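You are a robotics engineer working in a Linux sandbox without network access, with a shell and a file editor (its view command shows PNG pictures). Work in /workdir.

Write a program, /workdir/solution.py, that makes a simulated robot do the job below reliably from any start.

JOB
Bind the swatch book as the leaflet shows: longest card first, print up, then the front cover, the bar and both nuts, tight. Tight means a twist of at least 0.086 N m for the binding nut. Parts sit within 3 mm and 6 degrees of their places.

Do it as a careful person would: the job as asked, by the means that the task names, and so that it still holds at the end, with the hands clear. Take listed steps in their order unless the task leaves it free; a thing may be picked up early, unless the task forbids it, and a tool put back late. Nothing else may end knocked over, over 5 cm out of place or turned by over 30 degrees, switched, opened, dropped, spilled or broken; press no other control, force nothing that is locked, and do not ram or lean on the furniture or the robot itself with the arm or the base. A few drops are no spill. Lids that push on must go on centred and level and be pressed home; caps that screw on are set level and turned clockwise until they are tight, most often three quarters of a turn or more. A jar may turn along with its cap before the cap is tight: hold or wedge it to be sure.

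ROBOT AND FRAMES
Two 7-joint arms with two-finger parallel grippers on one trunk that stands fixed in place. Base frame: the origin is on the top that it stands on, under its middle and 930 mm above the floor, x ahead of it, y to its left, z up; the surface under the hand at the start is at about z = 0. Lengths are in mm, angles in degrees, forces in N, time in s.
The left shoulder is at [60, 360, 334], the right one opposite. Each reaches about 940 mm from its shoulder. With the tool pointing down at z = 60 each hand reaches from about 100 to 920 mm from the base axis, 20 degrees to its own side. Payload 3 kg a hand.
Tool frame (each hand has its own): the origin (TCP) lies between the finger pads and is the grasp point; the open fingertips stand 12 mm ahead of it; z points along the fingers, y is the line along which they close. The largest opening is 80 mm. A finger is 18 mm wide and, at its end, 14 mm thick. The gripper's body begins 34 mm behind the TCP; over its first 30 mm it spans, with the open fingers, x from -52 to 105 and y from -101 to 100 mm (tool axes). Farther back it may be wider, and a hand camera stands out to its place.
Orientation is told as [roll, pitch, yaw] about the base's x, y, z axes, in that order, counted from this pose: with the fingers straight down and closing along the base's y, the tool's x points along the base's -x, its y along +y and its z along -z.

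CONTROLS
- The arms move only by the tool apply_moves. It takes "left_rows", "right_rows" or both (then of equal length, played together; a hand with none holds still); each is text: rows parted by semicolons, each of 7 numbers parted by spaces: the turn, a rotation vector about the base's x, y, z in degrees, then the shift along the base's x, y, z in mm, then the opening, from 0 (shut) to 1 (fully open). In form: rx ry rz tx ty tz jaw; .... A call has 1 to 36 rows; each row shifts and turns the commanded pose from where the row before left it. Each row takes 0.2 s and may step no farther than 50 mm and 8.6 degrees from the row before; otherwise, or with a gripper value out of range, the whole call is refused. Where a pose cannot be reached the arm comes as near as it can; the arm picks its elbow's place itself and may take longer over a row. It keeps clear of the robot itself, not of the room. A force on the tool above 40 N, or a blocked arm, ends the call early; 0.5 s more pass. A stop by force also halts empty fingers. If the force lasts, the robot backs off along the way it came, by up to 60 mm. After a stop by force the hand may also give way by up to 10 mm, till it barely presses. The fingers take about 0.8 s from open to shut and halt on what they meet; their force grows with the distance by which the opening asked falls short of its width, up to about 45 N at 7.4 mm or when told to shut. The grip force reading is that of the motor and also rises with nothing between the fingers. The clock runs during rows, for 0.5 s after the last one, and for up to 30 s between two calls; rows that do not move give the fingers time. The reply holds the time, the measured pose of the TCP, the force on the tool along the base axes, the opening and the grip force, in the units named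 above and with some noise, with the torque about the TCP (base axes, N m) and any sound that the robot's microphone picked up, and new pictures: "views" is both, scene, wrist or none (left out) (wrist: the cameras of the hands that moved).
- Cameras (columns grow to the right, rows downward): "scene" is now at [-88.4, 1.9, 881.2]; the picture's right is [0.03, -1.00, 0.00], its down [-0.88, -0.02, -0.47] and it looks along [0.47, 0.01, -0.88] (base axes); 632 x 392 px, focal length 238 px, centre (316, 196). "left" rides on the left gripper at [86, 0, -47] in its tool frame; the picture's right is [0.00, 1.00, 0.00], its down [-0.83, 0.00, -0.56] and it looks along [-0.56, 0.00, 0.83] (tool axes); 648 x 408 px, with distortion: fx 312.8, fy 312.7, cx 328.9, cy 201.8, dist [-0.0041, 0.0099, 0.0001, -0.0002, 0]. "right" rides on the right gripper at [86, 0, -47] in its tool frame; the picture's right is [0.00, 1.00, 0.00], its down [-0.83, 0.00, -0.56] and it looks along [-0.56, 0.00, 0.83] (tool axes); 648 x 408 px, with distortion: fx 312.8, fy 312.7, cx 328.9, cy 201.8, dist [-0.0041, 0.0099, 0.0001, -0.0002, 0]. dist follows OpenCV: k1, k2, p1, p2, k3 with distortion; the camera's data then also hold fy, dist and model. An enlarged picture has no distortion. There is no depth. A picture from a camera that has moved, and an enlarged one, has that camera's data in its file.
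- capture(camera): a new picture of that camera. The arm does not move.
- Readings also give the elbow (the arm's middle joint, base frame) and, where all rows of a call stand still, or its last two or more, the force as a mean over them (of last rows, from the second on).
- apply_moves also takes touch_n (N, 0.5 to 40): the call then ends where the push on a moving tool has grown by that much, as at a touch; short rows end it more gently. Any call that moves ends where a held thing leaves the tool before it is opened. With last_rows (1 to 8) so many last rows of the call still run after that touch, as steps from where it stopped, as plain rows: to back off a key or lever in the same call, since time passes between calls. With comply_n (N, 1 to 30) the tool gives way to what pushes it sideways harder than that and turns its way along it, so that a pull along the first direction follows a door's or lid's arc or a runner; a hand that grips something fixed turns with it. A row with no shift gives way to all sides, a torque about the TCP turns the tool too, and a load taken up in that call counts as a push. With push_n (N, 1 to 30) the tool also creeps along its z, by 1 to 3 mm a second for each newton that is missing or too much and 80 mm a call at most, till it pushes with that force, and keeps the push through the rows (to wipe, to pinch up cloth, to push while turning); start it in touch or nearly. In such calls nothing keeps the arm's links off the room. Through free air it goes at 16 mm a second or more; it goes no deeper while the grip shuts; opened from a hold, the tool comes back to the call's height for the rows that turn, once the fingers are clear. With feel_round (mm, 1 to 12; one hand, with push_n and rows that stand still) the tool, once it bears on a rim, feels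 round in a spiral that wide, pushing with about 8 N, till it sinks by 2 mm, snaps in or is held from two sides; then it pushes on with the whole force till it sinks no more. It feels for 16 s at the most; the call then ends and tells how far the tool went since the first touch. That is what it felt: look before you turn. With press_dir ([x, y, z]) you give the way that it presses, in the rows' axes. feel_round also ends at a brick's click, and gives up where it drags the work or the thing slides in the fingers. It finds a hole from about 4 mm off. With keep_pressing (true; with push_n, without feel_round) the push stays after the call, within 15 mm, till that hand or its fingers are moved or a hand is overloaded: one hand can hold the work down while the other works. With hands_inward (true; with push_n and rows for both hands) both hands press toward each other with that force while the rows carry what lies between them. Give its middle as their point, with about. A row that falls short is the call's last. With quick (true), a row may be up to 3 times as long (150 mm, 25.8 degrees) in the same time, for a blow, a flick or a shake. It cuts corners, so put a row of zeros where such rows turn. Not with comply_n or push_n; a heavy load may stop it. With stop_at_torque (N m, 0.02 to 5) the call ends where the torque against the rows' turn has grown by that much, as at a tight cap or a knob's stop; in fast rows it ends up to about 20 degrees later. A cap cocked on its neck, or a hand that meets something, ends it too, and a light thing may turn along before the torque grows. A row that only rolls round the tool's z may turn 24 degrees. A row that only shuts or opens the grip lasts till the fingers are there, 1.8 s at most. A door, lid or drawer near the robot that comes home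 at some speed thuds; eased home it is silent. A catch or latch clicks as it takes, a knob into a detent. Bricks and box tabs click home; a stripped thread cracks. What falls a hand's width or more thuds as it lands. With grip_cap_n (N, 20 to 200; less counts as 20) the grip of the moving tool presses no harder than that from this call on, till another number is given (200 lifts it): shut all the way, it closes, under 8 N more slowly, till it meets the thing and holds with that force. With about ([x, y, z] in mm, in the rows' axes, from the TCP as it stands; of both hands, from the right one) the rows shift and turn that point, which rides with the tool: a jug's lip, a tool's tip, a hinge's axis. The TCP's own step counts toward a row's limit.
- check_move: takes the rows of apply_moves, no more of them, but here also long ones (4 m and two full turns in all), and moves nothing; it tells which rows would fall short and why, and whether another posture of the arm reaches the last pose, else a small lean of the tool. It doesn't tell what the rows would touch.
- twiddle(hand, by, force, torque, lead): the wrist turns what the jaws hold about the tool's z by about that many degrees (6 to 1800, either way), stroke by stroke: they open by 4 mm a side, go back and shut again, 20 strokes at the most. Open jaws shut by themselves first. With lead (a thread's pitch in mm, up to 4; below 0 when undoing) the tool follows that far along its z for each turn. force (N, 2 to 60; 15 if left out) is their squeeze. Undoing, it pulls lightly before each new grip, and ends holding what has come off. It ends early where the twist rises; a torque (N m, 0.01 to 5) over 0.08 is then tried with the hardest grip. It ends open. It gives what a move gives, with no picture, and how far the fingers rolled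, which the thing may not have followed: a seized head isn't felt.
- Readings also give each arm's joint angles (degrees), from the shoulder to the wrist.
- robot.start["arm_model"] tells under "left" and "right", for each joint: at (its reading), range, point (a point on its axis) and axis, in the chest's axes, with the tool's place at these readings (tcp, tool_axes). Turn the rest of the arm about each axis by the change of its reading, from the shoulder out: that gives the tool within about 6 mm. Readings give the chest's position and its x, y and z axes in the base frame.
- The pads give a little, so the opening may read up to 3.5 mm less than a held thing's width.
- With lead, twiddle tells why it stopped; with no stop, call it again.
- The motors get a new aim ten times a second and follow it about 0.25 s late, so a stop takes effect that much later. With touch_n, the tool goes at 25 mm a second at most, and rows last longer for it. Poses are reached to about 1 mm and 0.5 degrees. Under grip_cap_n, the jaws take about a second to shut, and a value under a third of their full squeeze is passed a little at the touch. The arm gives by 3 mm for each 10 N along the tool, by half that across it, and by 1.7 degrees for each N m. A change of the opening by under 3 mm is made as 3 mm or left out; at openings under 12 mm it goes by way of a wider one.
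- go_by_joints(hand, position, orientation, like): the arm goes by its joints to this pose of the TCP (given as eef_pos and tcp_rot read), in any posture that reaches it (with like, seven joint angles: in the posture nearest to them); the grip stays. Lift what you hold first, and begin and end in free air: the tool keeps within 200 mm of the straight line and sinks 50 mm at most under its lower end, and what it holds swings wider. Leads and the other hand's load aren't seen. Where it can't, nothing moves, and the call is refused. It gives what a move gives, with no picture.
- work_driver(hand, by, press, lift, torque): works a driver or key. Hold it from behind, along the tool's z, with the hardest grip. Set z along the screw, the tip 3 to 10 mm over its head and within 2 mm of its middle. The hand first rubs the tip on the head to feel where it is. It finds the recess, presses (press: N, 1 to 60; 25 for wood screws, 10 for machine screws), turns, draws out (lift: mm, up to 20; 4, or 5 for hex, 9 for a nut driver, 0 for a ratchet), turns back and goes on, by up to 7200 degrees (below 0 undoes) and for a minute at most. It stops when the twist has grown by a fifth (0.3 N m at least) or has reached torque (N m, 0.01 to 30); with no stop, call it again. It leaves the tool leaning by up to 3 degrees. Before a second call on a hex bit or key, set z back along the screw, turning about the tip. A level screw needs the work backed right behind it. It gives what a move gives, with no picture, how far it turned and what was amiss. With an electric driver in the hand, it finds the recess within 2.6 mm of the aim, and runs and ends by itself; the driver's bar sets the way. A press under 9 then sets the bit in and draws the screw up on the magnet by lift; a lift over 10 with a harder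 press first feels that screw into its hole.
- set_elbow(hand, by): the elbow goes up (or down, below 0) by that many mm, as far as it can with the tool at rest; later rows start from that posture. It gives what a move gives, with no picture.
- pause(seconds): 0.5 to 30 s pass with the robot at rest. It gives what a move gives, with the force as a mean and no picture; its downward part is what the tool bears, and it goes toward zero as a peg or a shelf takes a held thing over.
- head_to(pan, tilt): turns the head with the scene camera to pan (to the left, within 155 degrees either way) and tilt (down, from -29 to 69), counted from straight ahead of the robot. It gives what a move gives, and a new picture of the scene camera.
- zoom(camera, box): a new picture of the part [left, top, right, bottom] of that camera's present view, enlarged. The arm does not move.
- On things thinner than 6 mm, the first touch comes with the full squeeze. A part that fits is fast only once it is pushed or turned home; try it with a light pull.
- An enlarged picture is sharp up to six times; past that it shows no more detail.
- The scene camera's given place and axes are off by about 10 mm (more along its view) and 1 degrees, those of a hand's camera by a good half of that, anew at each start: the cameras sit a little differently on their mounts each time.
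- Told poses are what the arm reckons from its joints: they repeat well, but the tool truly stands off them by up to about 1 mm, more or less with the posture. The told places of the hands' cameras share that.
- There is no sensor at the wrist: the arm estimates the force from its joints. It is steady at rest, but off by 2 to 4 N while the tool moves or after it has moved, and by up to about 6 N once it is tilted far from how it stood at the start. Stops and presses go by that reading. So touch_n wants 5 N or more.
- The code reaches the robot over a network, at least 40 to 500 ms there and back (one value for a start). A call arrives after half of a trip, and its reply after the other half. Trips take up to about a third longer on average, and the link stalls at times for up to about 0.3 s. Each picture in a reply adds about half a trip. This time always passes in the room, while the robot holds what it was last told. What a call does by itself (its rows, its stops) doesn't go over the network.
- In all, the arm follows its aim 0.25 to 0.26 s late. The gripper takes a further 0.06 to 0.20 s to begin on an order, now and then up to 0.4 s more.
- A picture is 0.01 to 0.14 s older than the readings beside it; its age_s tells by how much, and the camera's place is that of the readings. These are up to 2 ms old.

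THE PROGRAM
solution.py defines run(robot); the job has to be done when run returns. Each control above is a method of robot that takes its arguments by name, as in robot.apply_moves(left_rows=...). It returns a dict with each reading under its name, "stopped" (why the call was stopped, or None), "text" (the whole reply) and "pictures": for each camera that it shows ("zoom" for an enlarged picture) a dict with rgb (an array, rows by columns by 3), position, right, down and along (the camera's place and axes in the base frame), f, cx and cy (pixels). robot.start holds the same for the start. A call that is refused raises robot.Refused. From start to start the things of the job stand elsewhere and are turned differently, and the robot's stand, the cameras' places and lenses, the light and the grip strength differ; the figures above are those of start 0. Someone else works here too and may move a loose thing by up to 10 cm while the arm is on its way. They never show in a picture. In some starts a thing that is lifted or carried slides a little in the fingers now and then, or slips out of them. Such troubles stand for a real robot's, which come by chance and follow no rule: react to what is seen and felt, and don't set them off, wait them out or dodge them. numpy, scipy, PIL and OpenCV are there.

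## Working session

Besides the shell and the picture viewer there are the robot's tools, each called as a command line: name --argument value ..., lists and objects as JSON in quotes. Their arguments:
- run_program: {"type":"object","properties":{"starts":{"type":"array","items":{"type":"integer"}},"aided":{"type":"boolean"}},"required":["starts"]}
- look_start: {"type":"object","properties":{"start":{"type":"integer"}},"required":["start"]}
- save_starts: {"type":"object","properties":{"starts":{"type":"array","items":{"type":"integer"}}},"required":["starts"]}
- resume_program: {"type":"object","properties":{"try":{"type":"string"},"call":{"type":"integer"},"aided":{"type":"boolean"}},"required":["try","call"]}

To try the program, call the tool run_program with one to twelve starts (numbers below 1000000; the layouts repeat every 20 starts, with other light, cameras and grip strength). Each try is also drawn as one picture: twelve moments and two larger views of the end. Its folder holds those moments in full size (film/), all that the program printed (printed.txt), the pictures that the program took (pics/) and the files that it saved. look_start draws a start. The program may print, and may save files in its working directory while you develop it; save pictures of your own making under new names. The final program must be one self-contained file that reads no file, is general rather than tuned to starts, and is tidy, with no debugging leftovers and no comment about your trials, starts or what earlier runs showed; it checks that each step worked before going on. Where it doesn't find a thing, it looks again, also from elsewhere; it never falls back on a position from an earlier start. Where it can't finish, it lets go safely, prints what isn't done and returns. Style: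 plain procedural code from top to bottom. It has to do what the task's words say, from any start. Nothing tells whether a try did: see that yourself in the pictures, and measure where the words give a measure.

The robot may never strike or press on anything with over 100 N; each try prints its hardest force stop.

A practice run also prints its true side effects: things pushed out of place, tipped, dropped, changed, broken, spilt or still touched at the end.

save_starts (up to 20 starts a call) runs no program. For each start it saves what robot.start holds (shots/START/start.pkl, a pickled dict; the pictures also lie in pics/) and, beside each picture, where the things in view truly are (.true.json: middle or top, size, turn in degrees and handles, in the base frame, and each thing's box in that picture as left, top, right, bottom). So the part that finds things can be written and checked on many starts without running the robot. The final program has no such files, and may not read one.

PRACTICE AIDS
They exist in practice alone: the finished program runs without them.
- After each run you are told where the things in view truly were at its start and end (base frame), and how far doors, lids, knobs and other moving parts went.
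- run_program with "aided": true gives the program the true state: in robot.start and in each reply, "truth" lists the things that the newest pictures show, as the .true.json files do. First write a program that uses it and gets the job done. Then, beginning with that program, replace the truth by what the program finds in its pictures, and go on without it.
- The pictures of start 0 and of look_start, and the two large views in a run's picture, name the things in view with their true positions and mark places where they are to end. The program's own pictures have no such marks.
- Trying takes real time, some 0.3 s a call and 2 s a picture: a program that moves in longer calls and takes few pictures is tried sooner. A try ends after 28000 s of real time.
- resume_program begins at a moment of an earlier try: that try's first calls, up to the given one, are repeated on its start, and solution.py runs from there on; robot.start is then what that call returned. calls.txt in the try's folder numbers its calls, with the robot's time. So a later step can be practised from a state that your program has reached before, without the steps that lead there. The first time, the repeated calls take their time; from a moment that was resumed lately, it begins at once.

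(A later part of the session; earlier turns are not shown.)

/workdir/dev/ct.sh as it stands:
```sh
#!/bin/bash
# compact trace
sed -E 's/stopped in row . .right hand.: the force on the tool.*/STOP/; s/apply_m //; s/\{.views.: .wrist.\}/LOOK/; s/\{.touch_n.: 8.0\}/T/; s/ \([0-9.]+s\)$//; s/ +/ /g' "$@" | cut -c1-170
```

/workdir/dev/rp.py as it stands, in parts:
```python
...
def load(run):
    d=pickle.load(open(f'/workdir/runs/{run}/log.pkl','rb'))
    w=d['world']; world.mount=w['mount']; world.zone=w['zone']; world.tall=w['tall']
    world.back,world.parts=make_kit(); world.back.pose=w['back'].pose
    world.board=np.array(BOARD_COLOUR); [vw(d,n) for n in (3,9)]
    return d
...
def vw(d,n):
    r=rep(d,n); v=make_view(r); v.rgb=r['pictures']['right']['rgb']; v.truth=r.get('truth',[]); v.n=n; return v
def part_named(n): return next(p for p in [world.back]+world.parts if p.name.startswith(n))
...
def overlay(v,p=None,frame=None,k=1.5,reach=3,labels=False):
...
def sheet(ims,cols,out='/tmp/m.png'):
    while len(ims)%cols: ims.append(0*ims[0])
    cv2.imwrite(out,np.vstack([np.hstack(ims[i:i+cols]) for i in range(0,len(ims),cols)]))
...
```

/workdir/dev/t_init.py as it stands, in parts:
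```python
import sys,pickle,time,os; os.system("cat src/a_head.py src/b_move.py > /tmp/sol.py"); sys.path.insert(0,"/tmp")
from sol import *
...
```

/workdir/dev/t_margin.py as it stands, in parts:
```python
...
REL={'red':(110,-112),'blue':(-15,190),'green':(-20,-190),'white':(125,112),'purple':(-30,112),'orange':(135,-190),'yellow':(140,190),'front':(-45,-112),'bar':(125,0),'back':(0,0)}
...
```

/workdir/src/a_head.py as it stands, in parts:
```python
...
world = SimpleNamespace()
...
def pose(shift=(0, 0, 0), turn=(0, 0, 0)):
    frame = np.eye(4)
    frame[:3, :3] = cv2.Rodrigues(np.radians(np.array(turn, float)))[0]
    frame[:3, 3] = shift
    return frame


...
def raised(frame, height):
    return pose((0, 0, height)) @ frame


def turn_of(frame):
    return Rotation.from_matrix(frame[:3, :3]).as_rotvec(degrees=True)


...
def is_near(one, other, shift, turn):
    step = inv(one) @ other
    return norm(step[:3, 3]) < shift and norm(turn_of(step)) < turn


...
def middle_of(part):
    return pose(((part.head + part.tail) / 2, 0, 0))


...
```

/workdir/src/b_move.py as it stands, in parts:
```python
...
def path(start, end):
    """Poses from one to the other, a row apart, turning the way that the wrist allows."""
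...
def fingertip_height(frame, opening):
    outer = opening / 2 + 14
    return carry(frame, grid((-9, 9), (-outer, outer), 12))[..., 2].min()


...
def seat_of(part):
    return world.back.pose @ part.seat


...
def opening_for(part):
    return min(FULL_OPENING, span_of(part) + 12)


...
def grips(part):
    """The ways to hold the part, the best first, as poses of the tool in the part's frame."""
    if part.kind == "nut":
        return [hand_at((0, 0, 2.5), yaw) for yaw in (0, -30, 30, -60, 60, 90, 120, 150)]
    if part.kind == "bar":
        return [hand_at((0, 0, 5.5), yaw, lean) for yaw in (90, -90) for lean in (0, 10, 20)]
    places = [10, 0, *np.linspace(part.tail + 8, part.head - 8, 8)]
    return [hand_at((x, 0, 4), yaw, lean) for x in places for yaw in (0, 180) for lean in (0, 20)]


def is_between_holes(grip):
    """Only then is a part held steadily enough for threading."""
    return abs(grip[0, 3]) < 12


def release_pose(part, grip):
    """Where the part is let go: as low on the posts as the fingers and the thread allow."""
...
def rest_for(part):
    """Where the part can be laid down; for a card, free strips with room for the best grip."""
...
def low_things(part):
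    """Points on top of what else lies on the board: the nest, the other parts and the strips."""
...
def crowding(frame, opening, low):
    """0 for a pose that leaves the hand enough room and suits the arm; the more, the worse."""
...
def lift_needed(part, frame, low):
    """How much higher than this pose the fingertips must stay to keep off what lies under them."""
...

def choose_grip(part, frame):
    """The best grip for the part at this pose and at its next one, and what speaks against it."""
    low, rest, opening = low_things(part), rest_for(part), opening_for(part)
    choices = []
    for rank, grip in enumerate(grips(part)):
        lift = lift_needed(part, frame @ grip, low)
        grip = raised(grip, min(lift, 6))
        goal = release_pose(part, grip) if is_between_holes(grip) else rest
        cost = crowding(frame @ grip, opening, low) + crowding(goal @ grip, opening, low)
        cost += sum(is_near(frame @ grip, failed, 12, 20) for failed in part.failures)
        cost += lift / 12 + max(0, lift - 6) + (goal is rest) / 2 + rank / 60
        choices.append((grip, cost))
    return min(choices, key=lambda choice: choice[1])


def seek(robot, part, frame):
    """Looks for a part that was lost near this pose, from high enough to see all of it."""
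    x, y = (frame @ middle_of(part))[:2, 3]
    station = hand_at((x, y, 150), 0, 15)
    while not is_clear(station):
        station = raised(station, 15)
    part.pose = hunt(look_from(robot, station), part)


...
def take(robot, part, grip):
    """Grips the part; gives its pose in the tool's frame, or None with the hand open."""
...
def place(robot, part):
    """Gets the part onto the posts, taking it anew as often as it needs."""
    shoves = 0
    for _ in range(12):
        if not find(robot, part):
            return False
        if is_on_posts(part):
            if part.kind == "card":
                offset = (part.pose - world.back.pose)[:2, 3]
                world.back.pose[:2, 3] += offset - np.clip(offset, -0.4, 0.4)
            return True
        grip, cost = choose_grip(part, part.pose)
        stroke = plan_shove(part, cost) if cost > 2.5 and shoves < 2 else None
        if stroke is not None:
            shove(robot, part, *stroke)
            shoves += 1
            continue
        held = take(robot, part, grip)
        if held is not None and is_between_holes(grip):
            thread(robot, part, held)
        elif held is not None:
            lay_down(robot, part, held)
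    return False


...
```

```bash
cd /workdir && awk '/DROPPED purple/{f=1} f' runs/025_start132/trace.txt | dev/ct.sh | grep -v LOOK | cut -c1-165 | head -48; echo; awk '/DROPPED blue/{f=1} f' runs/025_start136/trace.txt | dev/ct.sh | grep -v LOOK | cut -c1-140 | head -30
```

```text
DROPPED purple card 30 T[303.0, -1.0, 20.0] -85.0 16
 measure_held None
#162 307.8 1 [340.2, -8.9, 75.2] [-0.1, 0.1, 5.1] F [1.2, -0.4, -0.3] w 59.8 
#163 309.6 5 [308.4, -11.5, 149.7] [-0.1, 14.9, -0.1] F [0.9, -2.2, -0.5] w 59.8 
 hunt purple card [302.6 -0.7 22.1] [15.2 -1.1 4.7] T[303.0, -1.0, 20.0] -85.0 16
 lay_down LAID purple card [302.6 -0.7 22.1] [15.2 -1.1 4.7]
 choose_grip [-29.4 0. 10. ] [ 0. -0. 0.] cost 4.51
#165 314.7 6 [294.4, -3.9, 95.8] [15.4, -1.0, 4.8] F [0.0, -0.7, 0.3] w 59.8 
 track purple card [302.8 -0.6 21.9] [15.2 -1.2 4.8] T[303.0, -1.0, 20.0] -85.0 16
 choose_grip [-29.4 0. 10. ] [ 0. -0. 0.] cost 4.81
#167 320.1 2 T [296.1, -3.9, 34.9] [15.1, -1.0, 4.6] F [-2.6, -1.4, 2.2] w 59.8 STOP
#168 321.2 1 T [295.9, -3.6, 34.7] [14.8, -1.2, 4.8] F [-1.5, -1.2, 1.9] w 59.8 STOP
 track purple card [303.1 -0.4 21.5] [15.2 -1.3 4.8] T[303.0, -1.0, 20.0] -85.0 16
 choose_grip [-29.4 0. 10. ] [ 0. -0. 180.] cost 4.84
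#170 329.2 26 [296.1, -3.6, 95.4] [-14.9, 1.5, -174.9] F [0.7, -0.5, 1.3] w 59.8 
 track purple card [303. -0.5 21.6] [15.2 -1.3 4.9] T[303.0, -1.0, 20.0] -85.0 16
 choose_grip [-29.4 0. 10. ] [ 0. -0. 180.] cost 5.22
#172 334.5 2 T [295.8, -4.7, 35.0] [-14.9, 1.0, -174.9] F [1.4, 0.8, 1.8] w 59.8 STOP
#173 335.6 1 T [295.8, -5.0, 34.8] [-14.8, 1.0, -175.0] F [-0.5, 0.6, 0.1] w 59.8 STOP
 track purple card [302.6 -0.4 21.3] [15.2 -1.4 4.8] T[303.0, -1.0, 20.0] -85.0 16
 choose_grip [-44.3 0. 10. ] [ 0. -0. 0.] cost 5.50
#175 343.6 26 [280.0, -4.9, 94.3] [15.0, -1.1, 4.8] F [0.2, -1.0, 1.4] w 59.8 
 track purple card [303. -0.5 21.7] [15.2 -1.3 4.8] T[303.0, -1.0, 20.0] -85.0 16
 choose_grip [-44.3 0. 10. ] [ 0. -0. 0.] cost 5.41
#177 348.9 2 T [279.9, -5.3, 35.2] [15.2, -1.7, 4.9] F [-0.3, 0.2, 2.8] w 59.8 STOP
#178 350.0 1 T [279.3, -6.4, 35.0] [15.0, -1.7, 4.9] F [-3.7, -1.8, 4.9] w 59.8 STOP
 track purple card [303.1 -0.3 21.5] [15.2 -1.4 4.9] T[303.0, -1.0, 20.0] -85.0 16
 choose_grip [-44.3 0. 10. ] [ 0. -0. 180.] cost 5.44
#180 358.0 26 [280.8, -4.4, 94.9] [-14.8, 1.2, -174.9] F [1.1, -1.7, -0.1] w 59.8 
 track purple card [303.1 -0.3 21.3] [15.2 -1.4 4.8] T[303.0, -1.0, 20.0] -85.0 16
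 choose_grip [-44.3 0. 10. ] [ 0. -0. 180.] cost 5.81
#182 363.4 2 T [281.1, -6.1, 34.9] [-14.4, 1.2, -174.9] F [1.2, -1.3, 1.4] w 59.8 STOP
#183 364.9 1 T [280.9, -5.3, 34.3] [-14.1, 1.1, -174.9] F [0.4, -1.6, 0.7] w 59.8 STOP
 track purple card [302.8 -0.3 21.5] [15.3 -1.3 4.8] T[303.0, -1.0, 20.0] -85.0 16
 choose_grip [-59.1 0. 10. ] [ 0. -0. 0.] cost 6.09
#185 372.9 26 [265.1, -5.7, 94.2] [15.0, -1.4, 4.8] F [1.6, 1.3, 1.0] w 59.8 
 track purple card [303.1 -0.1 21.5] [15.2 -1.4 4.7] T[303.0, -1.0, 20.0] -85.0 16
 choose_grip [-59.1 0. 10. ] [ 0. -0. 0.] cost 5.87
#187 378.3 2 T [264.7, -7.2, 34.9] [15.0, -1.5, 4.5] F [-1.1, -0.5, 5.6] w 59.8 STOP
#188 379.4 1 T [264.4, -7.0, 34.8] [14.8, -1.4, 4.5] F [-0.6, -0.8, 0.2] w 59.8 STOP
 track purple card [303.3 -0.3 21.5] [15.2 -1.3 4.8] T[303.0, -1.0, 20.0] -85.0 16
 choose_grip [-59.1 0. 10. ] [ 0. -0. 180.] cost 5.90
#190 387.2 26 [267.7, -5.7, 94.1] [-15.0, 1.7, -175.1] F [0.0, 0.7, 2.1] w 59.8 
 track purple card [303. -0.2 21.3] [15.2 -1.4 4.9] T[303.0, -1.0, 20.0] -85.0 16
 choose_grip [-59.1 0. 10. ] [ 0. -0. 180.] cost 6.16
#192 392.2 2 T [265.9, -6.9, 34.9] [-15.1, 1.1, -175.1] F [-0.1, 1.1, 1.1] w 59.8 STOP
#193 393.4 1 T [265.9, -7.1, 35.0] [-15.0, 1.1, -175.2] F [-0.9, -0.2, 0.6] w 59.8 STOP
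 track purple card [302.5 0.2 21.5] [15.2 -1.4 4.9] T[303.0, -1.0, 20.0] -85.0 16

DROPPED blue card 30 T[313.0, 115.0, 18.0] -90.0 12
 measure_held None
#65 121.1 1 [359.9, 115.2, 75.0] [-0.1, -0.1, 0.3] F [-0.8, 0.9, -2.8] w 60.2 
#66 122.7 5 [313.9, 115.3, 150.3] [0.1, 15.0, -0.1] F [-0.1, -0.2, -1.6] w 60.2 
 hunt blue card [320.5 114.3 -1. ] [15.5 -8.2 0.1] T[313.0, 115.0, 18.0] -90.0 12
 lay_down LAID blue card [320.5 114.3 -1. ] [15.5 -8.2 0.1]
 choose_grip [10.9 0. 10. ] [ 0. -0. 0.] cost 18.70
#68 127.9 7 [366.2, 112.7, 85.3] [15.4, -8.1, 0.3] F [0.4, -0.7, -0.6] w 60.2 
 track blue card [314.7 116.2 14.1] [11.7 -2.5 -1.4] T[313.0, 115.0, 18.0] -90.0 12
 choose_grip [10. 0. 10.] [ 0. 20. 0.] cost 17.06
#70 131.1 4 [361.2, 112.8, 85.3] [12.0, 17.1, 2.4] F [-0.9, -2.3, -2.4] w 60.2 
#71 134.1 2 T [361.6, 112.9, 34.4] [12.3, 17.0, 2.8] F [-0.4, -0.1, -0.7] w 60.2 STOP
#72 135.1 1 T [361.8, 113.1, 33.7] [12.2, 17.0, 2.8] F [-0.1, -0.5, 0.2] w 60.2 STOP
 track blue card [313.1 114.7 18.2] [12.1 -0.3 -0.1] T[313.0, 115.0, 18.0] -90.0 12
 choose_grip [30. 0. 10.] [ 0. 20. 180.] cost 17.48
#74 143.4 28 [379.9, 113.0, 91.0] [-12.7, 22.1, 174.7] F [-0.9, 0.0, -1.7] w 60.2 
 track blue card [313.9 114.5 20.4] [16.7 -1.8 -0.3] T[313.0, 115.0, 18.0] -90.0 12
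 choose_grip [10. 0. 10.] [ 0. 20. 0.] cost 15.87
#76 151.4 27 [361.7, 110.6, 91.2] [17.7, 17.3, 5.5] F [0.2, 0.3, 0.2] w 60.2 
#77 154.6 2 T [360.5, 111.6, 37.6] [17.5, 17.3, 5.5] F [0.4, -0.9, 0.8] w 60.2 STOP
#78 155.6 1 T [360.4, 111.4, 37.6] [17.5, 17.3, 5.5] F [0.0, -1.2, 1.5] w 60.2 STOP
 track blue card [313.1 114.8 18.2] [12.1 -0.5 -0.1] T[313.0, 115.0, 18.0] -90.0 12
 choose_grip [10. 0. 10.] [ 0. 20. 0.] cost 15.75
#80 158.7 4 [359.5, 112.3, 91.8] [12.8, 18.8, 4.3] F [0.7, 0.1, -1.8] w 60.2 
 track blue card [313.2 114.8 18. ] [12.1 -0.6 -0.1] T[313.0, 115.0, 18.0] -90.0 12
 choose_grip [10. 0. 10.] [ 0. 20. 0.] cost 15.85
#82 163.8 2 T [360.2, 113.1, 34.1] [12.4, 19.2, 4.2] F [1.7, 0.6, 1.3] w 60.2 STOP
#83 164.8 1 T [360.1, 113.0, 34.1] [12.3, 19.2, 4.2] F [1.1, -0.1, 1.5] w 60.2 STOP
 track blue card [313.1 114.8 18.2] [12.1 -0.5 -0.1] T[313.0, 115.0, 18.0] -90.0 12
 choose_grip [30. 0. 10.] [ 0. 20. 180.] cost 16.25
```

```bash
cd /workdir && export OMP_NUM_THREADS=1 && grep -n "40 N\|force" runs/025_start132/trace.txt | grep -v "changed by as much" | dev/ct.sh | head -8; awk '/^#19[5-9] /{f=1} f' runs/025_start132/trace.txt | dev/ct.sh | grep -v "LOOK\|track" | cut -c1-130 | head -24; cat > /tmp/a.py <<'EOF'
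import sys; sys.path.insert(0,'/workdir/dev')
from rp import *
ims=[]
for run,ns in (('025_start132',(164,169)),('025_start136',(67,73))):
    d=load(run)
    for n in ns: ims.append(overlay(vw(d,n),k=1.1))
sheet(ims,2)
EOF
python3 /tmp/a.py
```

```text
269:#172 334.5 2 T [295.8, -4.7, 35.0] [-14.9, 1.0, -174.9] F [1.4, 0.8, 1.8] w 59.8 STOP
278:#177 348.9 2 T [279.9, -5.3, 35.2] [15.2, -1.7, 4.9] F [-0.3, 0.2, 2.8] w 59.8 STOP
287:#182 363.4 2 T [281.1, -6.1, 34.9] [-14.4, 1.2, -174.9] F [1.2, -1.3, 1.4] w 59.8 STOP
305:#192 392.2 2 T [265.9, -6.9, 34.9] [-15.1, 1.1, -175.1] F [-0.1, 1.1, 1.1] w 59.8 STOP
333:#208 439.9 2 T [250.6, -7.9, 35.0] [-15.1, 1.4, -175.1] F [-1.0, -2.6, 6.0] w 59.8 STOP
342:#213 449.6 2 T [295.7, -3.3, 35.2] [-15.2, 1.5, -175.1] F [-0.5, 0.9, 0.9] w 59.8 STOP
#195 401.1 26 [252.2, -6.8, 93.4] [15.0, -1.3, 4.5] F [0.7, 0.2, -0.9] w 59.8 
 choose_grip [-74. 0. 10.] [ 0. -0. 0.] cost 6.25
#197 406.3 2 T [250.7, -7.5, 34.9] [15.1, -1.3, 4.7] F [-2.4, -0.4, 3.4] w 59.8 STOP
#198 407.4 1 T [250.1, -9.0, 34.7] [15.0, -1.3, 4.7] F [-2.5, -2.2, 5.7] w 59.8 STOP
 choose_grip [-74. 0. 10.] [ 0. -0. 180.] cost 6.29
#200 415.3 26 [251.4, -4.3, 94.0] [-14.7, 1.3, -174.7] F [0.5, -0.6, 0.6] w 59.8 
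 choose_grip [-29.4 0. 10. ] [ 0. -0. 0.] cost 6.57
#202 422.5 23 [294.5, -5.4, 93.6] [15.2, -1.4, 4.9] F [-1.2, -1.3, 1.8] w 59.8 
#203 426.0 2 T [295.8, -3.1, 34.9] [15.0, -1.4, 5.1] F [-1.8, -0.7, 3.0] w 59.8 STOP
#204 427.1 1 T [295.4, -4.1, 34.8] [14.9, -1.3, 5.1] F [-1.2, -1.0, 3.3] w 59.8 STOP
 choose_grip [-74. 0. 10.] [ 0. -0. 180.] cost 6.59
#206 434.9 26 [252.6, -5.1, 94.3] [-15.0, 1.3, -174.6] F [0.8, -0.9, 1.1] w 59.8 
 choose_grip [-74. 0. 10.] [ 0. -0. 180.] cost 6.36
#208 439.9 2 T [250.6, -7.9, 35.0] [-15.1, 1.4, -175.1] F [-1.0, -2.6, 6.0] w 59.8 STOP
#209 440.9 1 T [250.8, -7.5, 35.1] [-15.0, 1.4, -175.1] F [-0.8, -2.1, 1.6] w 59.8 STOP
 choose_grip [-29.4 0. 10. ] [ 0. -0. 180.] cost 6.39
#211 444.5 5 [296.3, -3.5, 95.0] [-15.2, 1.4, -175.0] F [0.1, -2.0, 2.3] w 59.8 
 choose_grip [-29.4 0. 10. ] [ 0. -0. 180.] cost 6.40
#213 449.6 2 T [295.7, -3.3, 35.2] [-15.2, 1.5, -175.1] F [-0.5, 0.9, 0.9] w 59.8 STOP
#214 450.7 1 T [295.6, -3.6, 35.1] [-15.1, 1.4, -175.1] F [-0.1, -1.2, -0.1] w 59.8 STOP
 choose_grip [-44.3 0. 10. ] [ 0. -0. 0.] cost 6.70
#216 458.5 26 [281.9, -6.1, 94.2] [15.3, -1.6, 4.7] F [0.6, -1.0, 0.9] w 59.8 
 choose_grip [-44.3 0. 10. ] [ 0. -0. 0.] cost 6.56
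#218 463.7 2 T [281.0, -5.1, 35.1] [15.1, -1.2, 4.5] F [0.2, -2.1, 5.6] w 59.8 STOP
```

View /tmp/m.png

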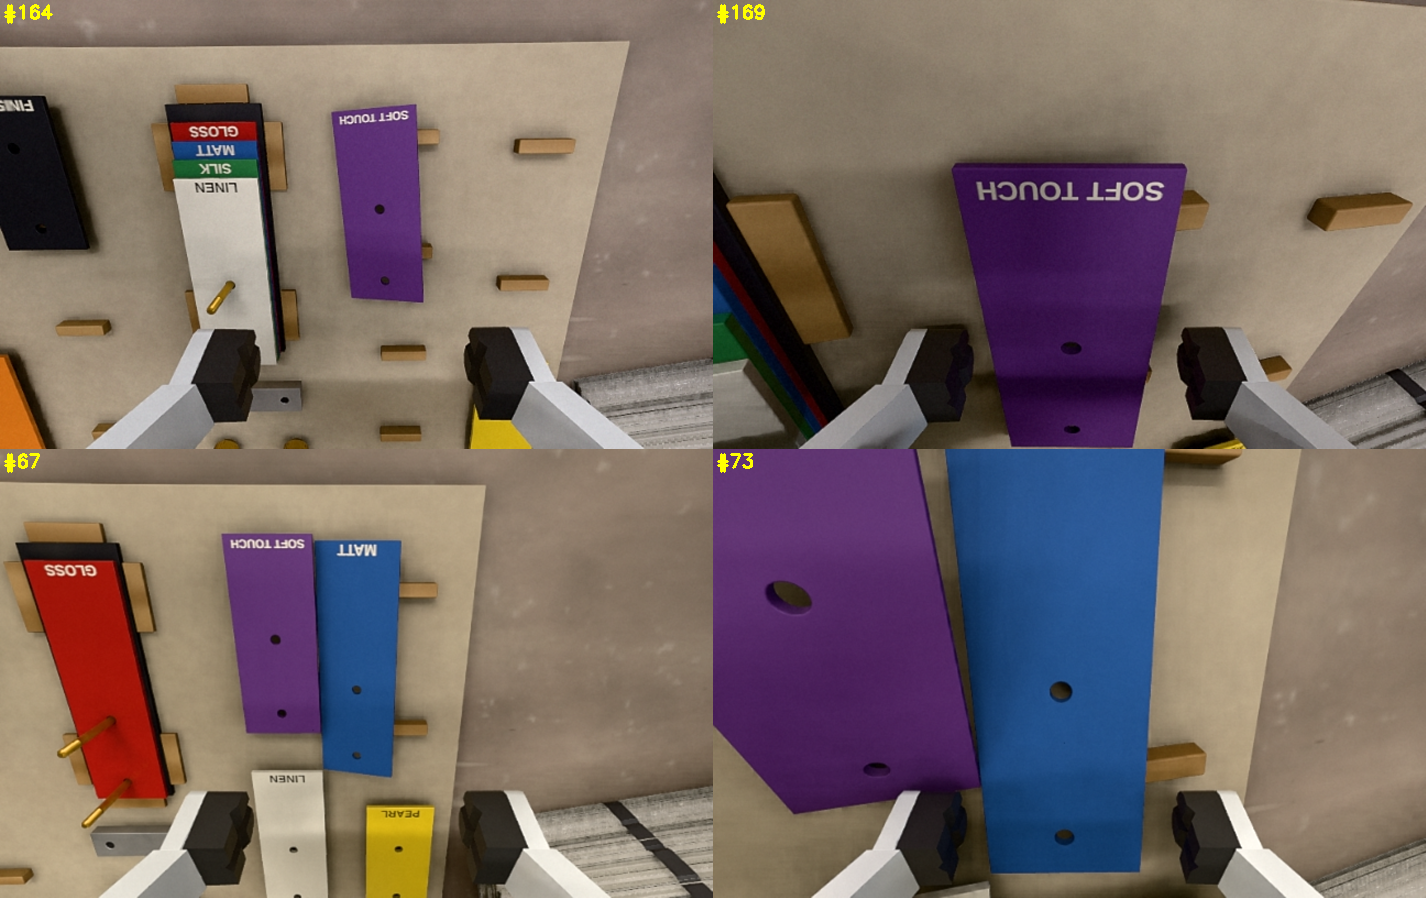

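```bash
cd /workdir && export OMP_NUM_THREADS=1 && cp -r src /tmp/src_025 && python3 - <<'EOF'
s = open('src/b_move.py').read()
def rep(a, b):
    global s
    assert s.count(a) == 1, (s.count(a), a)
    s = s.replace(a, b)
rep('''    places = [10, 0, *np.linspace(part.tail + 8, part.head - 8, 8)]
''', '''    places = [10, 0, *np.arange(part.tail + 8, part.head - 7, 6)]
''')
rep('''def is_between_holes(grip):
    """Only then is a part held steadily enough for threading."""
    return abs(grip[0, 3]) < 12
''', '''def is_steady(grip):
    """Only a square grip between the holes is good enough for threading."""
    return abs(grip[0, 3]) < 12 and abs(grip[2, 1]) < 0.1


def unrolling(part, frame):
    """Turns the grips of a card that leans sideways level, and lowers them to its low edge."""
    if part.kind != "card":
        return pose()
    level = frame @ pose(turn=(-np.degrees(np.arctan2(frame[2, 1], frame[2, 2])), 0, 0))
    return inv(frame) @ raised(level, -abs(frame[2, 1]) * part.width / 2)
''')
a = s.index('def choose_grip(part, frame):'); b = s.index('def seek(')
s = s[:a] + '''def choose_grip(part, frame):
    """The best grip for the part at this pose and at its next one, and what speaks against it."""
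    low, rest, opening = low_things(part), rest_for(part), opening_for(part)
    level, ways = unrolling(part, frame), grips(part)
    choices = []
    for rank, way in enumerate(ways):
        lift = lift_needed(part, frame @ level @ way, low)
        grip = level @ raised(way, min(lift, 6))
        goal = release_pose(part, grip) if is_steady(grip) else rest
        cost = crowding(frame @ grip, opening, low) + crowding(goal @ grip, opening, low)
        cost += sum(is_near(frame @ grip, failed, 12, 20) for failed in part.failures)
        cost += lift / 12 + max(0, lift - 6) + (goal is rest) / 2 + min(rank / 60, 0.2 + rank / 300)
        choices.append((grip, cost))
        if cost < rank / 60 + 0.01 and rank < 8:
            break
    return min(choices, key=lambda choice: choice[1])


''' + s[b:]
rep('''        held = take(robot, part, grip)
        if held is not None and is_between_holes(grip):
''', '''        if cost > 9 or len(part.failures) > 4:
            return False
        held = take(robot, part, grip)
        if held is not None and is_steady(grip):
''')
rep('''    level, ways = unrolling(part, frame), grips(part)
    choices = []
    for rank, way in enumerate(ways):
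''', '''    level, choices = unrolling(part, frame), []
    for rank, way in enumerate(grips(part)):
''')
rep('''        cost += lift / 12 + max(0, lift - 6) + (goal is rest) / 2 + min(rank / 60, 0.2 + rank / 300)
        choices.append((grip, cost))
        if cost < rank / 60 + 0.01 and rank < 8:
            break
''', '''        cost += lift / 12 + max(0, lift - 6) + (goal is rest) / 2 + np.sqrt(rank) / 30
        choices.append((grip, cost))
        if cost < 0.03:
            break
''')
open('src/b_move.py','w').write(s)
EOF
cat dev/t_plan.py | head -30; cat > /tmp/a.py <<'EOF'
import sys; sys.path.insert(0,'/workdir/dev')
from t_margin import *
def setup(run,upto):
    d=load(run); B=world.back.pose@middle_of(world.back)
    for p in world.parts:
        if p.kind=='card':
            p.pose=pose((*(B[:2,3]+REL[p.name.split()[0]]),22))@inv(middle_of(p)); p.home=p.pose@middle_of(p)
    part_named('bar').pose=pose((B[0,3]+125,B[1,3],19),(0,0,-90))
    part_named('outer').pose=pose((B[0,3]+180,B[1,3]+28,23)); part_named('inner').pose=pose((B[0,3]+180,B[1,3]-28,23))
    for p in world.parts[:upto]: p.done=True; p.pose=seat_of(p)
    return d
def E(xyz,e):
    f=pose(xyz); f[:3,:3]=Rotation.from_euler('xyz',e,degrees=True).as_matrix(); return f
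for run,k,f in (('025_start132',4,E((302.8,-.6,21.5),(15.2,-1.2,4.8))),('025_start136',1,E((313.1,114.8,18.2),(12.1,-.5,-.1)))):
    setup(run,k); p=world.parts[k]; p.pose=f@inv(middle_of(p)); t=time.time(); g,c=choose_grip(p,p.pose)
    print(run,g[:3,3],turn_of(g@pose(turn=(0,180,0))),round(c,2),'tips',fingertip_height(p.pose@g,60),round(time.time()-t,2))
for run in ('023_start129','022_start111','023_start121','023_start130','022_start118'):
    out=[]
    for k in range(11):
        setup(run,k) if k==0 else None
        p=world.parts[k]; g,c=choose_grip(p,p.pose); e=Rotation.from_matrix((g@pose(turn=(0,180,0)))[:3,:3]).as_euler('xyz',degrees=True)
        out.append(f'{p.name[:3]} {g[0,3]:.0f}/{e[1]:.0f}/{e[2]:.0f}={c:.1f}'); p.done=True; p.pose=seat_of(p)
    print(run[9:],' '.join(out))
EOF
python3 /tmp/a.py; cp src/b_move.py /tmp/new_b.py; cp /tmp/src_025/b_move.py src/b_move.py; python3 /tmp/a.py | tail -5; cp /tmp/new_b.py src/b_move.py
```

```text
"""offline: grips chosen through a whole job, on logged maps"""
import sys; sys.path.insert(0,'/workdir/dev')
from rp import *
HOME={'red':(435,-112),'blue':(310,190),'green':(305,-190),'white':(450,112),'purple':(295,112),'orange':(460,-190),'yellow':(465,190),'front':(280,-112)}
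def setup(run):
    d=load(run); x0,y0=(world.back.pose@middle_of(world.back))[:2,3]
    for p in world.parts:
        n=p.name.split()[0]
        if n in HOME:
            p.home=pose((HOME[n][0]+x0-325,HOME[n][1]+y0,22)); p.pose=p.home@inv(middle_of(p))
        elif n=='bar': p.pose=pose((x0+125,y0,19),(0,0,90))
        else: p.pose=pose((x0+180,y0+(28 if n=='outer' else -28),23))
    return x0,y0
def desc(g):
    e=Rotation.from_matrix((g@pose(turn=(0,180,0)))[:3,:3]).as_euler('xyz',degrees=True)
    return f'{g[0,3]:.0f},{g[2,3]:.1f},l{e[1]:.0f},y{e[2]:.0f}'
if __name__=='__main__':
  for run in sys.argv[1:]:
    x0,y0=setup(run); out=[]
    for p in world.parts:
        t=time.time(); g,c=choose_grip(p,p.pose); s=f'{p.name[:3]} {desc(g)} c{c:.2f}'
        if not is_between_holes(g):
            p.pose=rest_for(p); g,c=choose_grip(p,p.pose); s+=f' ->{np.round((p.pose@middle_of(p))[:2,3]-(0,y0))} {desc(g)} c{c:.2f}'
        p.pose=seat_of(p); p.done=True; out.append(s)
    print(run,round(y0),' | '.join(out))
  print(time.time()-t)
025_start132 [-44.13   0.69   2.56] [-15.2  -0.    0. ] 1.09 tips 11.49891687886606 1.34
025_start136 [21.96  1.02  4.76] [-12.1  -0.    0. ] 1.31 tips 11.49977557368121 1.65
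129 red 10/-0/0=0.0 blu 10/-0/0=0.0 gre 10/-0/0=0.0 whi 10/-0/0=0.0 pur 10/-0/0=0.0 ora 10/-0/0=0.0 yel -54/20/180=3.6 fro 10/-0/0=0.0 bar 0/10/90=0.1 out 0/-0/0=0.0 inn 0/-0/30=1.5
111 red 10/-0/0=0.0 blu 10/-0/0=0.0 gre 10/20/0=0.9 whi 10/-0/0=0.0 pur 10/-0/0=0.0 ora 10/-0/0=0.0 yel -54/20/180=3.2 fro 10/20/0=0.0 bar 0/10/90=0.1 out 0/-0/0=0.0 inn 0/-0/30=0.0
121 red 10/-0/0=0.0 blu 10/-0/0=0.0 gre 10/-0/0=0.8 whi 10/-0/0=0.0 pur 10/-0/0=0.0 ora 10/-0/0=0.0 yel -54/20/180=3.2 fro 10/20/0=0.0 bar 0/10/90=0.1 out 0/-0/0=0.0 inn 0/-0/30=0.0
130 red 10/-0/0=0.0 blu 10/-0/0=0.0 gre 10/-0/0=0.0 whi 10/-0/0=0.0 pur 10/-0/0=0.0 ora 10/-0/0=0.0 yel -54/20/180=2.5 fro 10/-0/0=0.0 bar 0/10/90=0.1 out 0/-0/0=0.0 inn 0/-0/30=0.0
118 red 10/-0/0=0.0 blu 10/-0/0=0.0 gre 10/-0/0=0.0 whi 10/-0/0=0.0 pur 10/-0/0=0.0 ora 10/-0/0=0.0 yel -54/20/180=2.5 fro 10/-0/0=0.0 bar 0/10/90=0.1 out 0/-0/0=0.0 inn 0/-0/30=0.0
129 red 10/-0/0=0.0 blu 10/-0/0=0.0 gre 10/-0/0=0.0 whi 10/-0/0=0.0 pur 10/-0/0=0.0 ora 10/-0/0=0.0 yel -54/20/180=3.7 fro 10/-0/0=0.0 bar 0/10/90=0.0 out 0/-0/0=0.0 inn 0/-0/30=1.4
111 red 10/-0/0=0.0 blu 10/-0/0=0.0 gre 10/20/0=0.9 whi 10/-0/0=0.0 pur 10/-0/0=0.0 ora 10/-0/0=0.0 yel -54/20/180=3.3 fro 10/20/0=0.0 bar 0/10/90=0.0 out 0/-0/0=0.0 inn 0/-0/30=0.0
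121 red 10/-0/0=0.0 blu 10/-0/0=0.0 gre 10/-0/0=0.8 whi 10/-0/0=0.0 pur 10/-0/0=0.0 ora 10/-0/0=0.0 yel -54/20/180=3.3 fro 10/20/0=0.0 bar 0/10/90=0.0 out 0/-0/0=0.0 inn 0/-0/30=0.0
130 red 10/-0/0=0.0 blu 10/-0/0=0.0 gre 10/-0/0=0.0 whi 10/-0/0=0.0 pur 10/-0/0=0.0 ora 10/-0/0=0.0 yel -54/20/180=2.6 fro 10/-0/0=0.0 bar 0/10/90=0.0 out 0/-0/0=0.0 inn 0/-0/30=0.0
118 red 10/-0/0=0.0 blu 10/-0/0=0.0 gre 10/-0/0=0.0 whi 10/-0/0=0.0 pur 10/-0/0=0.0 ora 10/-0/0=0.0 yel -54/20/180=2.6 fro 10/-0/0=0.0 bar 0/10/90=0.0 out 0/-0/0=0.0 inn 0/-0/30=0.0
```

```bash
cd /workdir; ls; cat build.sh; awk 'length>100' src/*.py; wc -l src/*.py; cat dev/liftdrops.py; cat dev/wrap.py
```

```text
build.sh
dev
pics
runs
shots
solution.py
src
start0
#!/bin/bash
# usage: build.sh [final | extra dev files...]
cd /workdir
if [ "$1" = final ]; then cat src/a_head.py src/b_move.py > solution.py; else cat src/a_head.py src/b_move.py dev/wrap.py "$@" > solution.py; fi
python3 -c "import ast;ast.parse(open('solution.py').read())" && wc -l solution.py
  541 src/a_head.py
  563 src/b_move.py
 1104 total
# practice only: lets every flat part fall once near the top of its lift or early in the carry; no nuts
_rng = None; _dropped = []
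_bring = bring
def bring(robot, part, held, target):
    global _rng
    if _rng is None: _rng = np.random.default_rng(int(robot.start['pictures']['right']['rgb'].sum() % 1000))
    if part.name not in _dropped and is_held(part):
        _dropped.append(part.name)
        top = raised(tool(), over_tips(part, target, 10)[2, 3] - (tool() @ held)[2, 3])
        play(robot, path(tool(), top))
        way = (target - tool() @ held)[:3, 3] * (1, 1, 0)
        reach = _rng.choice([0, 0, 15, 30, 60])
        step = way / norm(way) * reach
        rows = [f'0 0 0 {step[0]/4} {step[1]/4} 0 0'] * 2 + [f'0 0 0 {step[0]/4} {step[1]/4} 0 {min(80, span_of(part) + 6) / 80}'] * 2
        robot.apply_moves(right_rows=';'.join(rows))
        world.reply = robot.apply_moves(right_rows=f'0 0 0 0 0 0 {span_of(part) * 0.6 / 80}', views='wrist')
        _p('DROPPED', part.name, reach, _truth(part))
        return measure_held(robot, part, held)
    return _bring(robot, part, held, target)
_place = place
def place(robot, part):
    if part.kind == 'nut': return False
    return _place(robot, part)


# ======== development wrapper
import pickle, time as _time
np.set_printoptions(precision=1, suppress=True, linewidth=200)
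_LOG = []; _T = open('trace.txt', 'w')
def _p(*a): print(*a, file=_T, flush=True)
def _f(m):
    if m is None: return 'None'
    e = Rotation.from_matrix(m[:3, :3] if m[2, 2] > 0 else (m @ pose(turn=(0, 180, 0)))[:3, :3]).as_euler('xyz', degrees=True)
    return f'{m[:3,3]} {e}'
class _Proxy:
    def __init__(s, r): s.r = r; s.start = r.start; s.Refused = r.Refused; s.seen = {}
    def __getattr__(s, name):
        def call(**k):
            o = getattr(s.r, name)(**k)
            d = {a: b for a, b in o.items() if a != 'text'}
            if 'right' in (o.get('pictures') or {}):
                pic = dict(o['pictures']['right']); pic['rgb'] = cv2.imencode('.png', np.asarray(pic['rgb']))[1]; d['pictures'] = {'right': pic}
            _LOG.append((name, k, d))
            n = sum(len(v.split(';')) for a, v in k.items() if a.endswith('rows'))
            snd = [l for l in o['text'].split('\n') if 'sound' in l or 'hear' in l or 'rolled' in l or 'first touch' in l]
            if 'right_eef_pos' in o:
                _p(f"#{len(_LOG)} {o['time_s']:.1f} {name[:7]} {n or ''}", {a: b for a, b in k.items() if not a.endswith('rows') and a not in ('camera','hand')} or '', o['right_eef_pos'], o['right_tcp_rot'], 'F', o['right_force'], 'w', o['right_grip_width'], (o['stopped'] or '')[:110], snd or '')
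            else: _p(f'#{len(_LOG)}', name, list(o))
            world.truth = o.get('truth') or getattr(world, 'truth', [])
            return o
        return call
def _truth(part):
    n = part.name.replace(' card', ' sample card')
    return ' '.join(f"T{t['centre']} {t['yaw']} {t.get('tilt')}" for t in getattr(world, 'truth', []) if t['name'] == n or (part.kind in ('nut', 'bar') and part.kind in t['name']))
def _wrap(name, fmt):
    g = globals(); f = g[name]
    def w(*a, **k):
        t = _time.process_time(); o = f(*a, **k); s = fmt(o, *a)
        if s != '-': _p('   ', name, s, f'({_time.process_time()-t:.1f}s)')
        return o
    g[name] = w
_mid = lambda p, o: _f(None if o is None else o @ middle_of(p))
_wrap('track', lambda o, v, p, *a: f'{p.name} {_mid(p,o)} {_truth(p)}')
_wrap('hunt', lambda o, v, p, *a: f'{p.name} {_mid(p,o)} {_truth(p)}')
_wrap('choose_grip', lambda o, p, f: f'{_f(o[0])} cost {o[1]:.2f}' if f is p.pose else '-')
_wrap('shove', lambda o, r, p, *a: f'SHOVED {p.name} {_mid(p,p.pose)}')
_wrap('lay_down', lambda o, r, p, h: f'LAID {p.name} {_mid(p,p.pose)}')
_wrap('measure_held', lambda o, r, p, h: _f(None if o is None else inv(o)))
_wrap('calibrate', lambda o, v: o)
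_wrap('place', lambda o, r, p: f'=========== {p.name} {o} book {_f(world.back.pose)}')
_wrap('tighten', lambda o, r, p: f'=========== {p.name} {o} {_f(p.pose)} {_truth(p)}')
_run = run
def run(robot):
    p = _Proxy(robot)
    try: _run(p)
    except _Stop: pass
    finally:
        pickle.dump(dict(log=_LOG, start=robot.start, world=dict(world.__dict__)), open('log.pkl', 'wb'))
        print('calls', len(_LOG), 'time', _LOG[-1][2].get('time_s'))
class _Stop(Exception): pass
```

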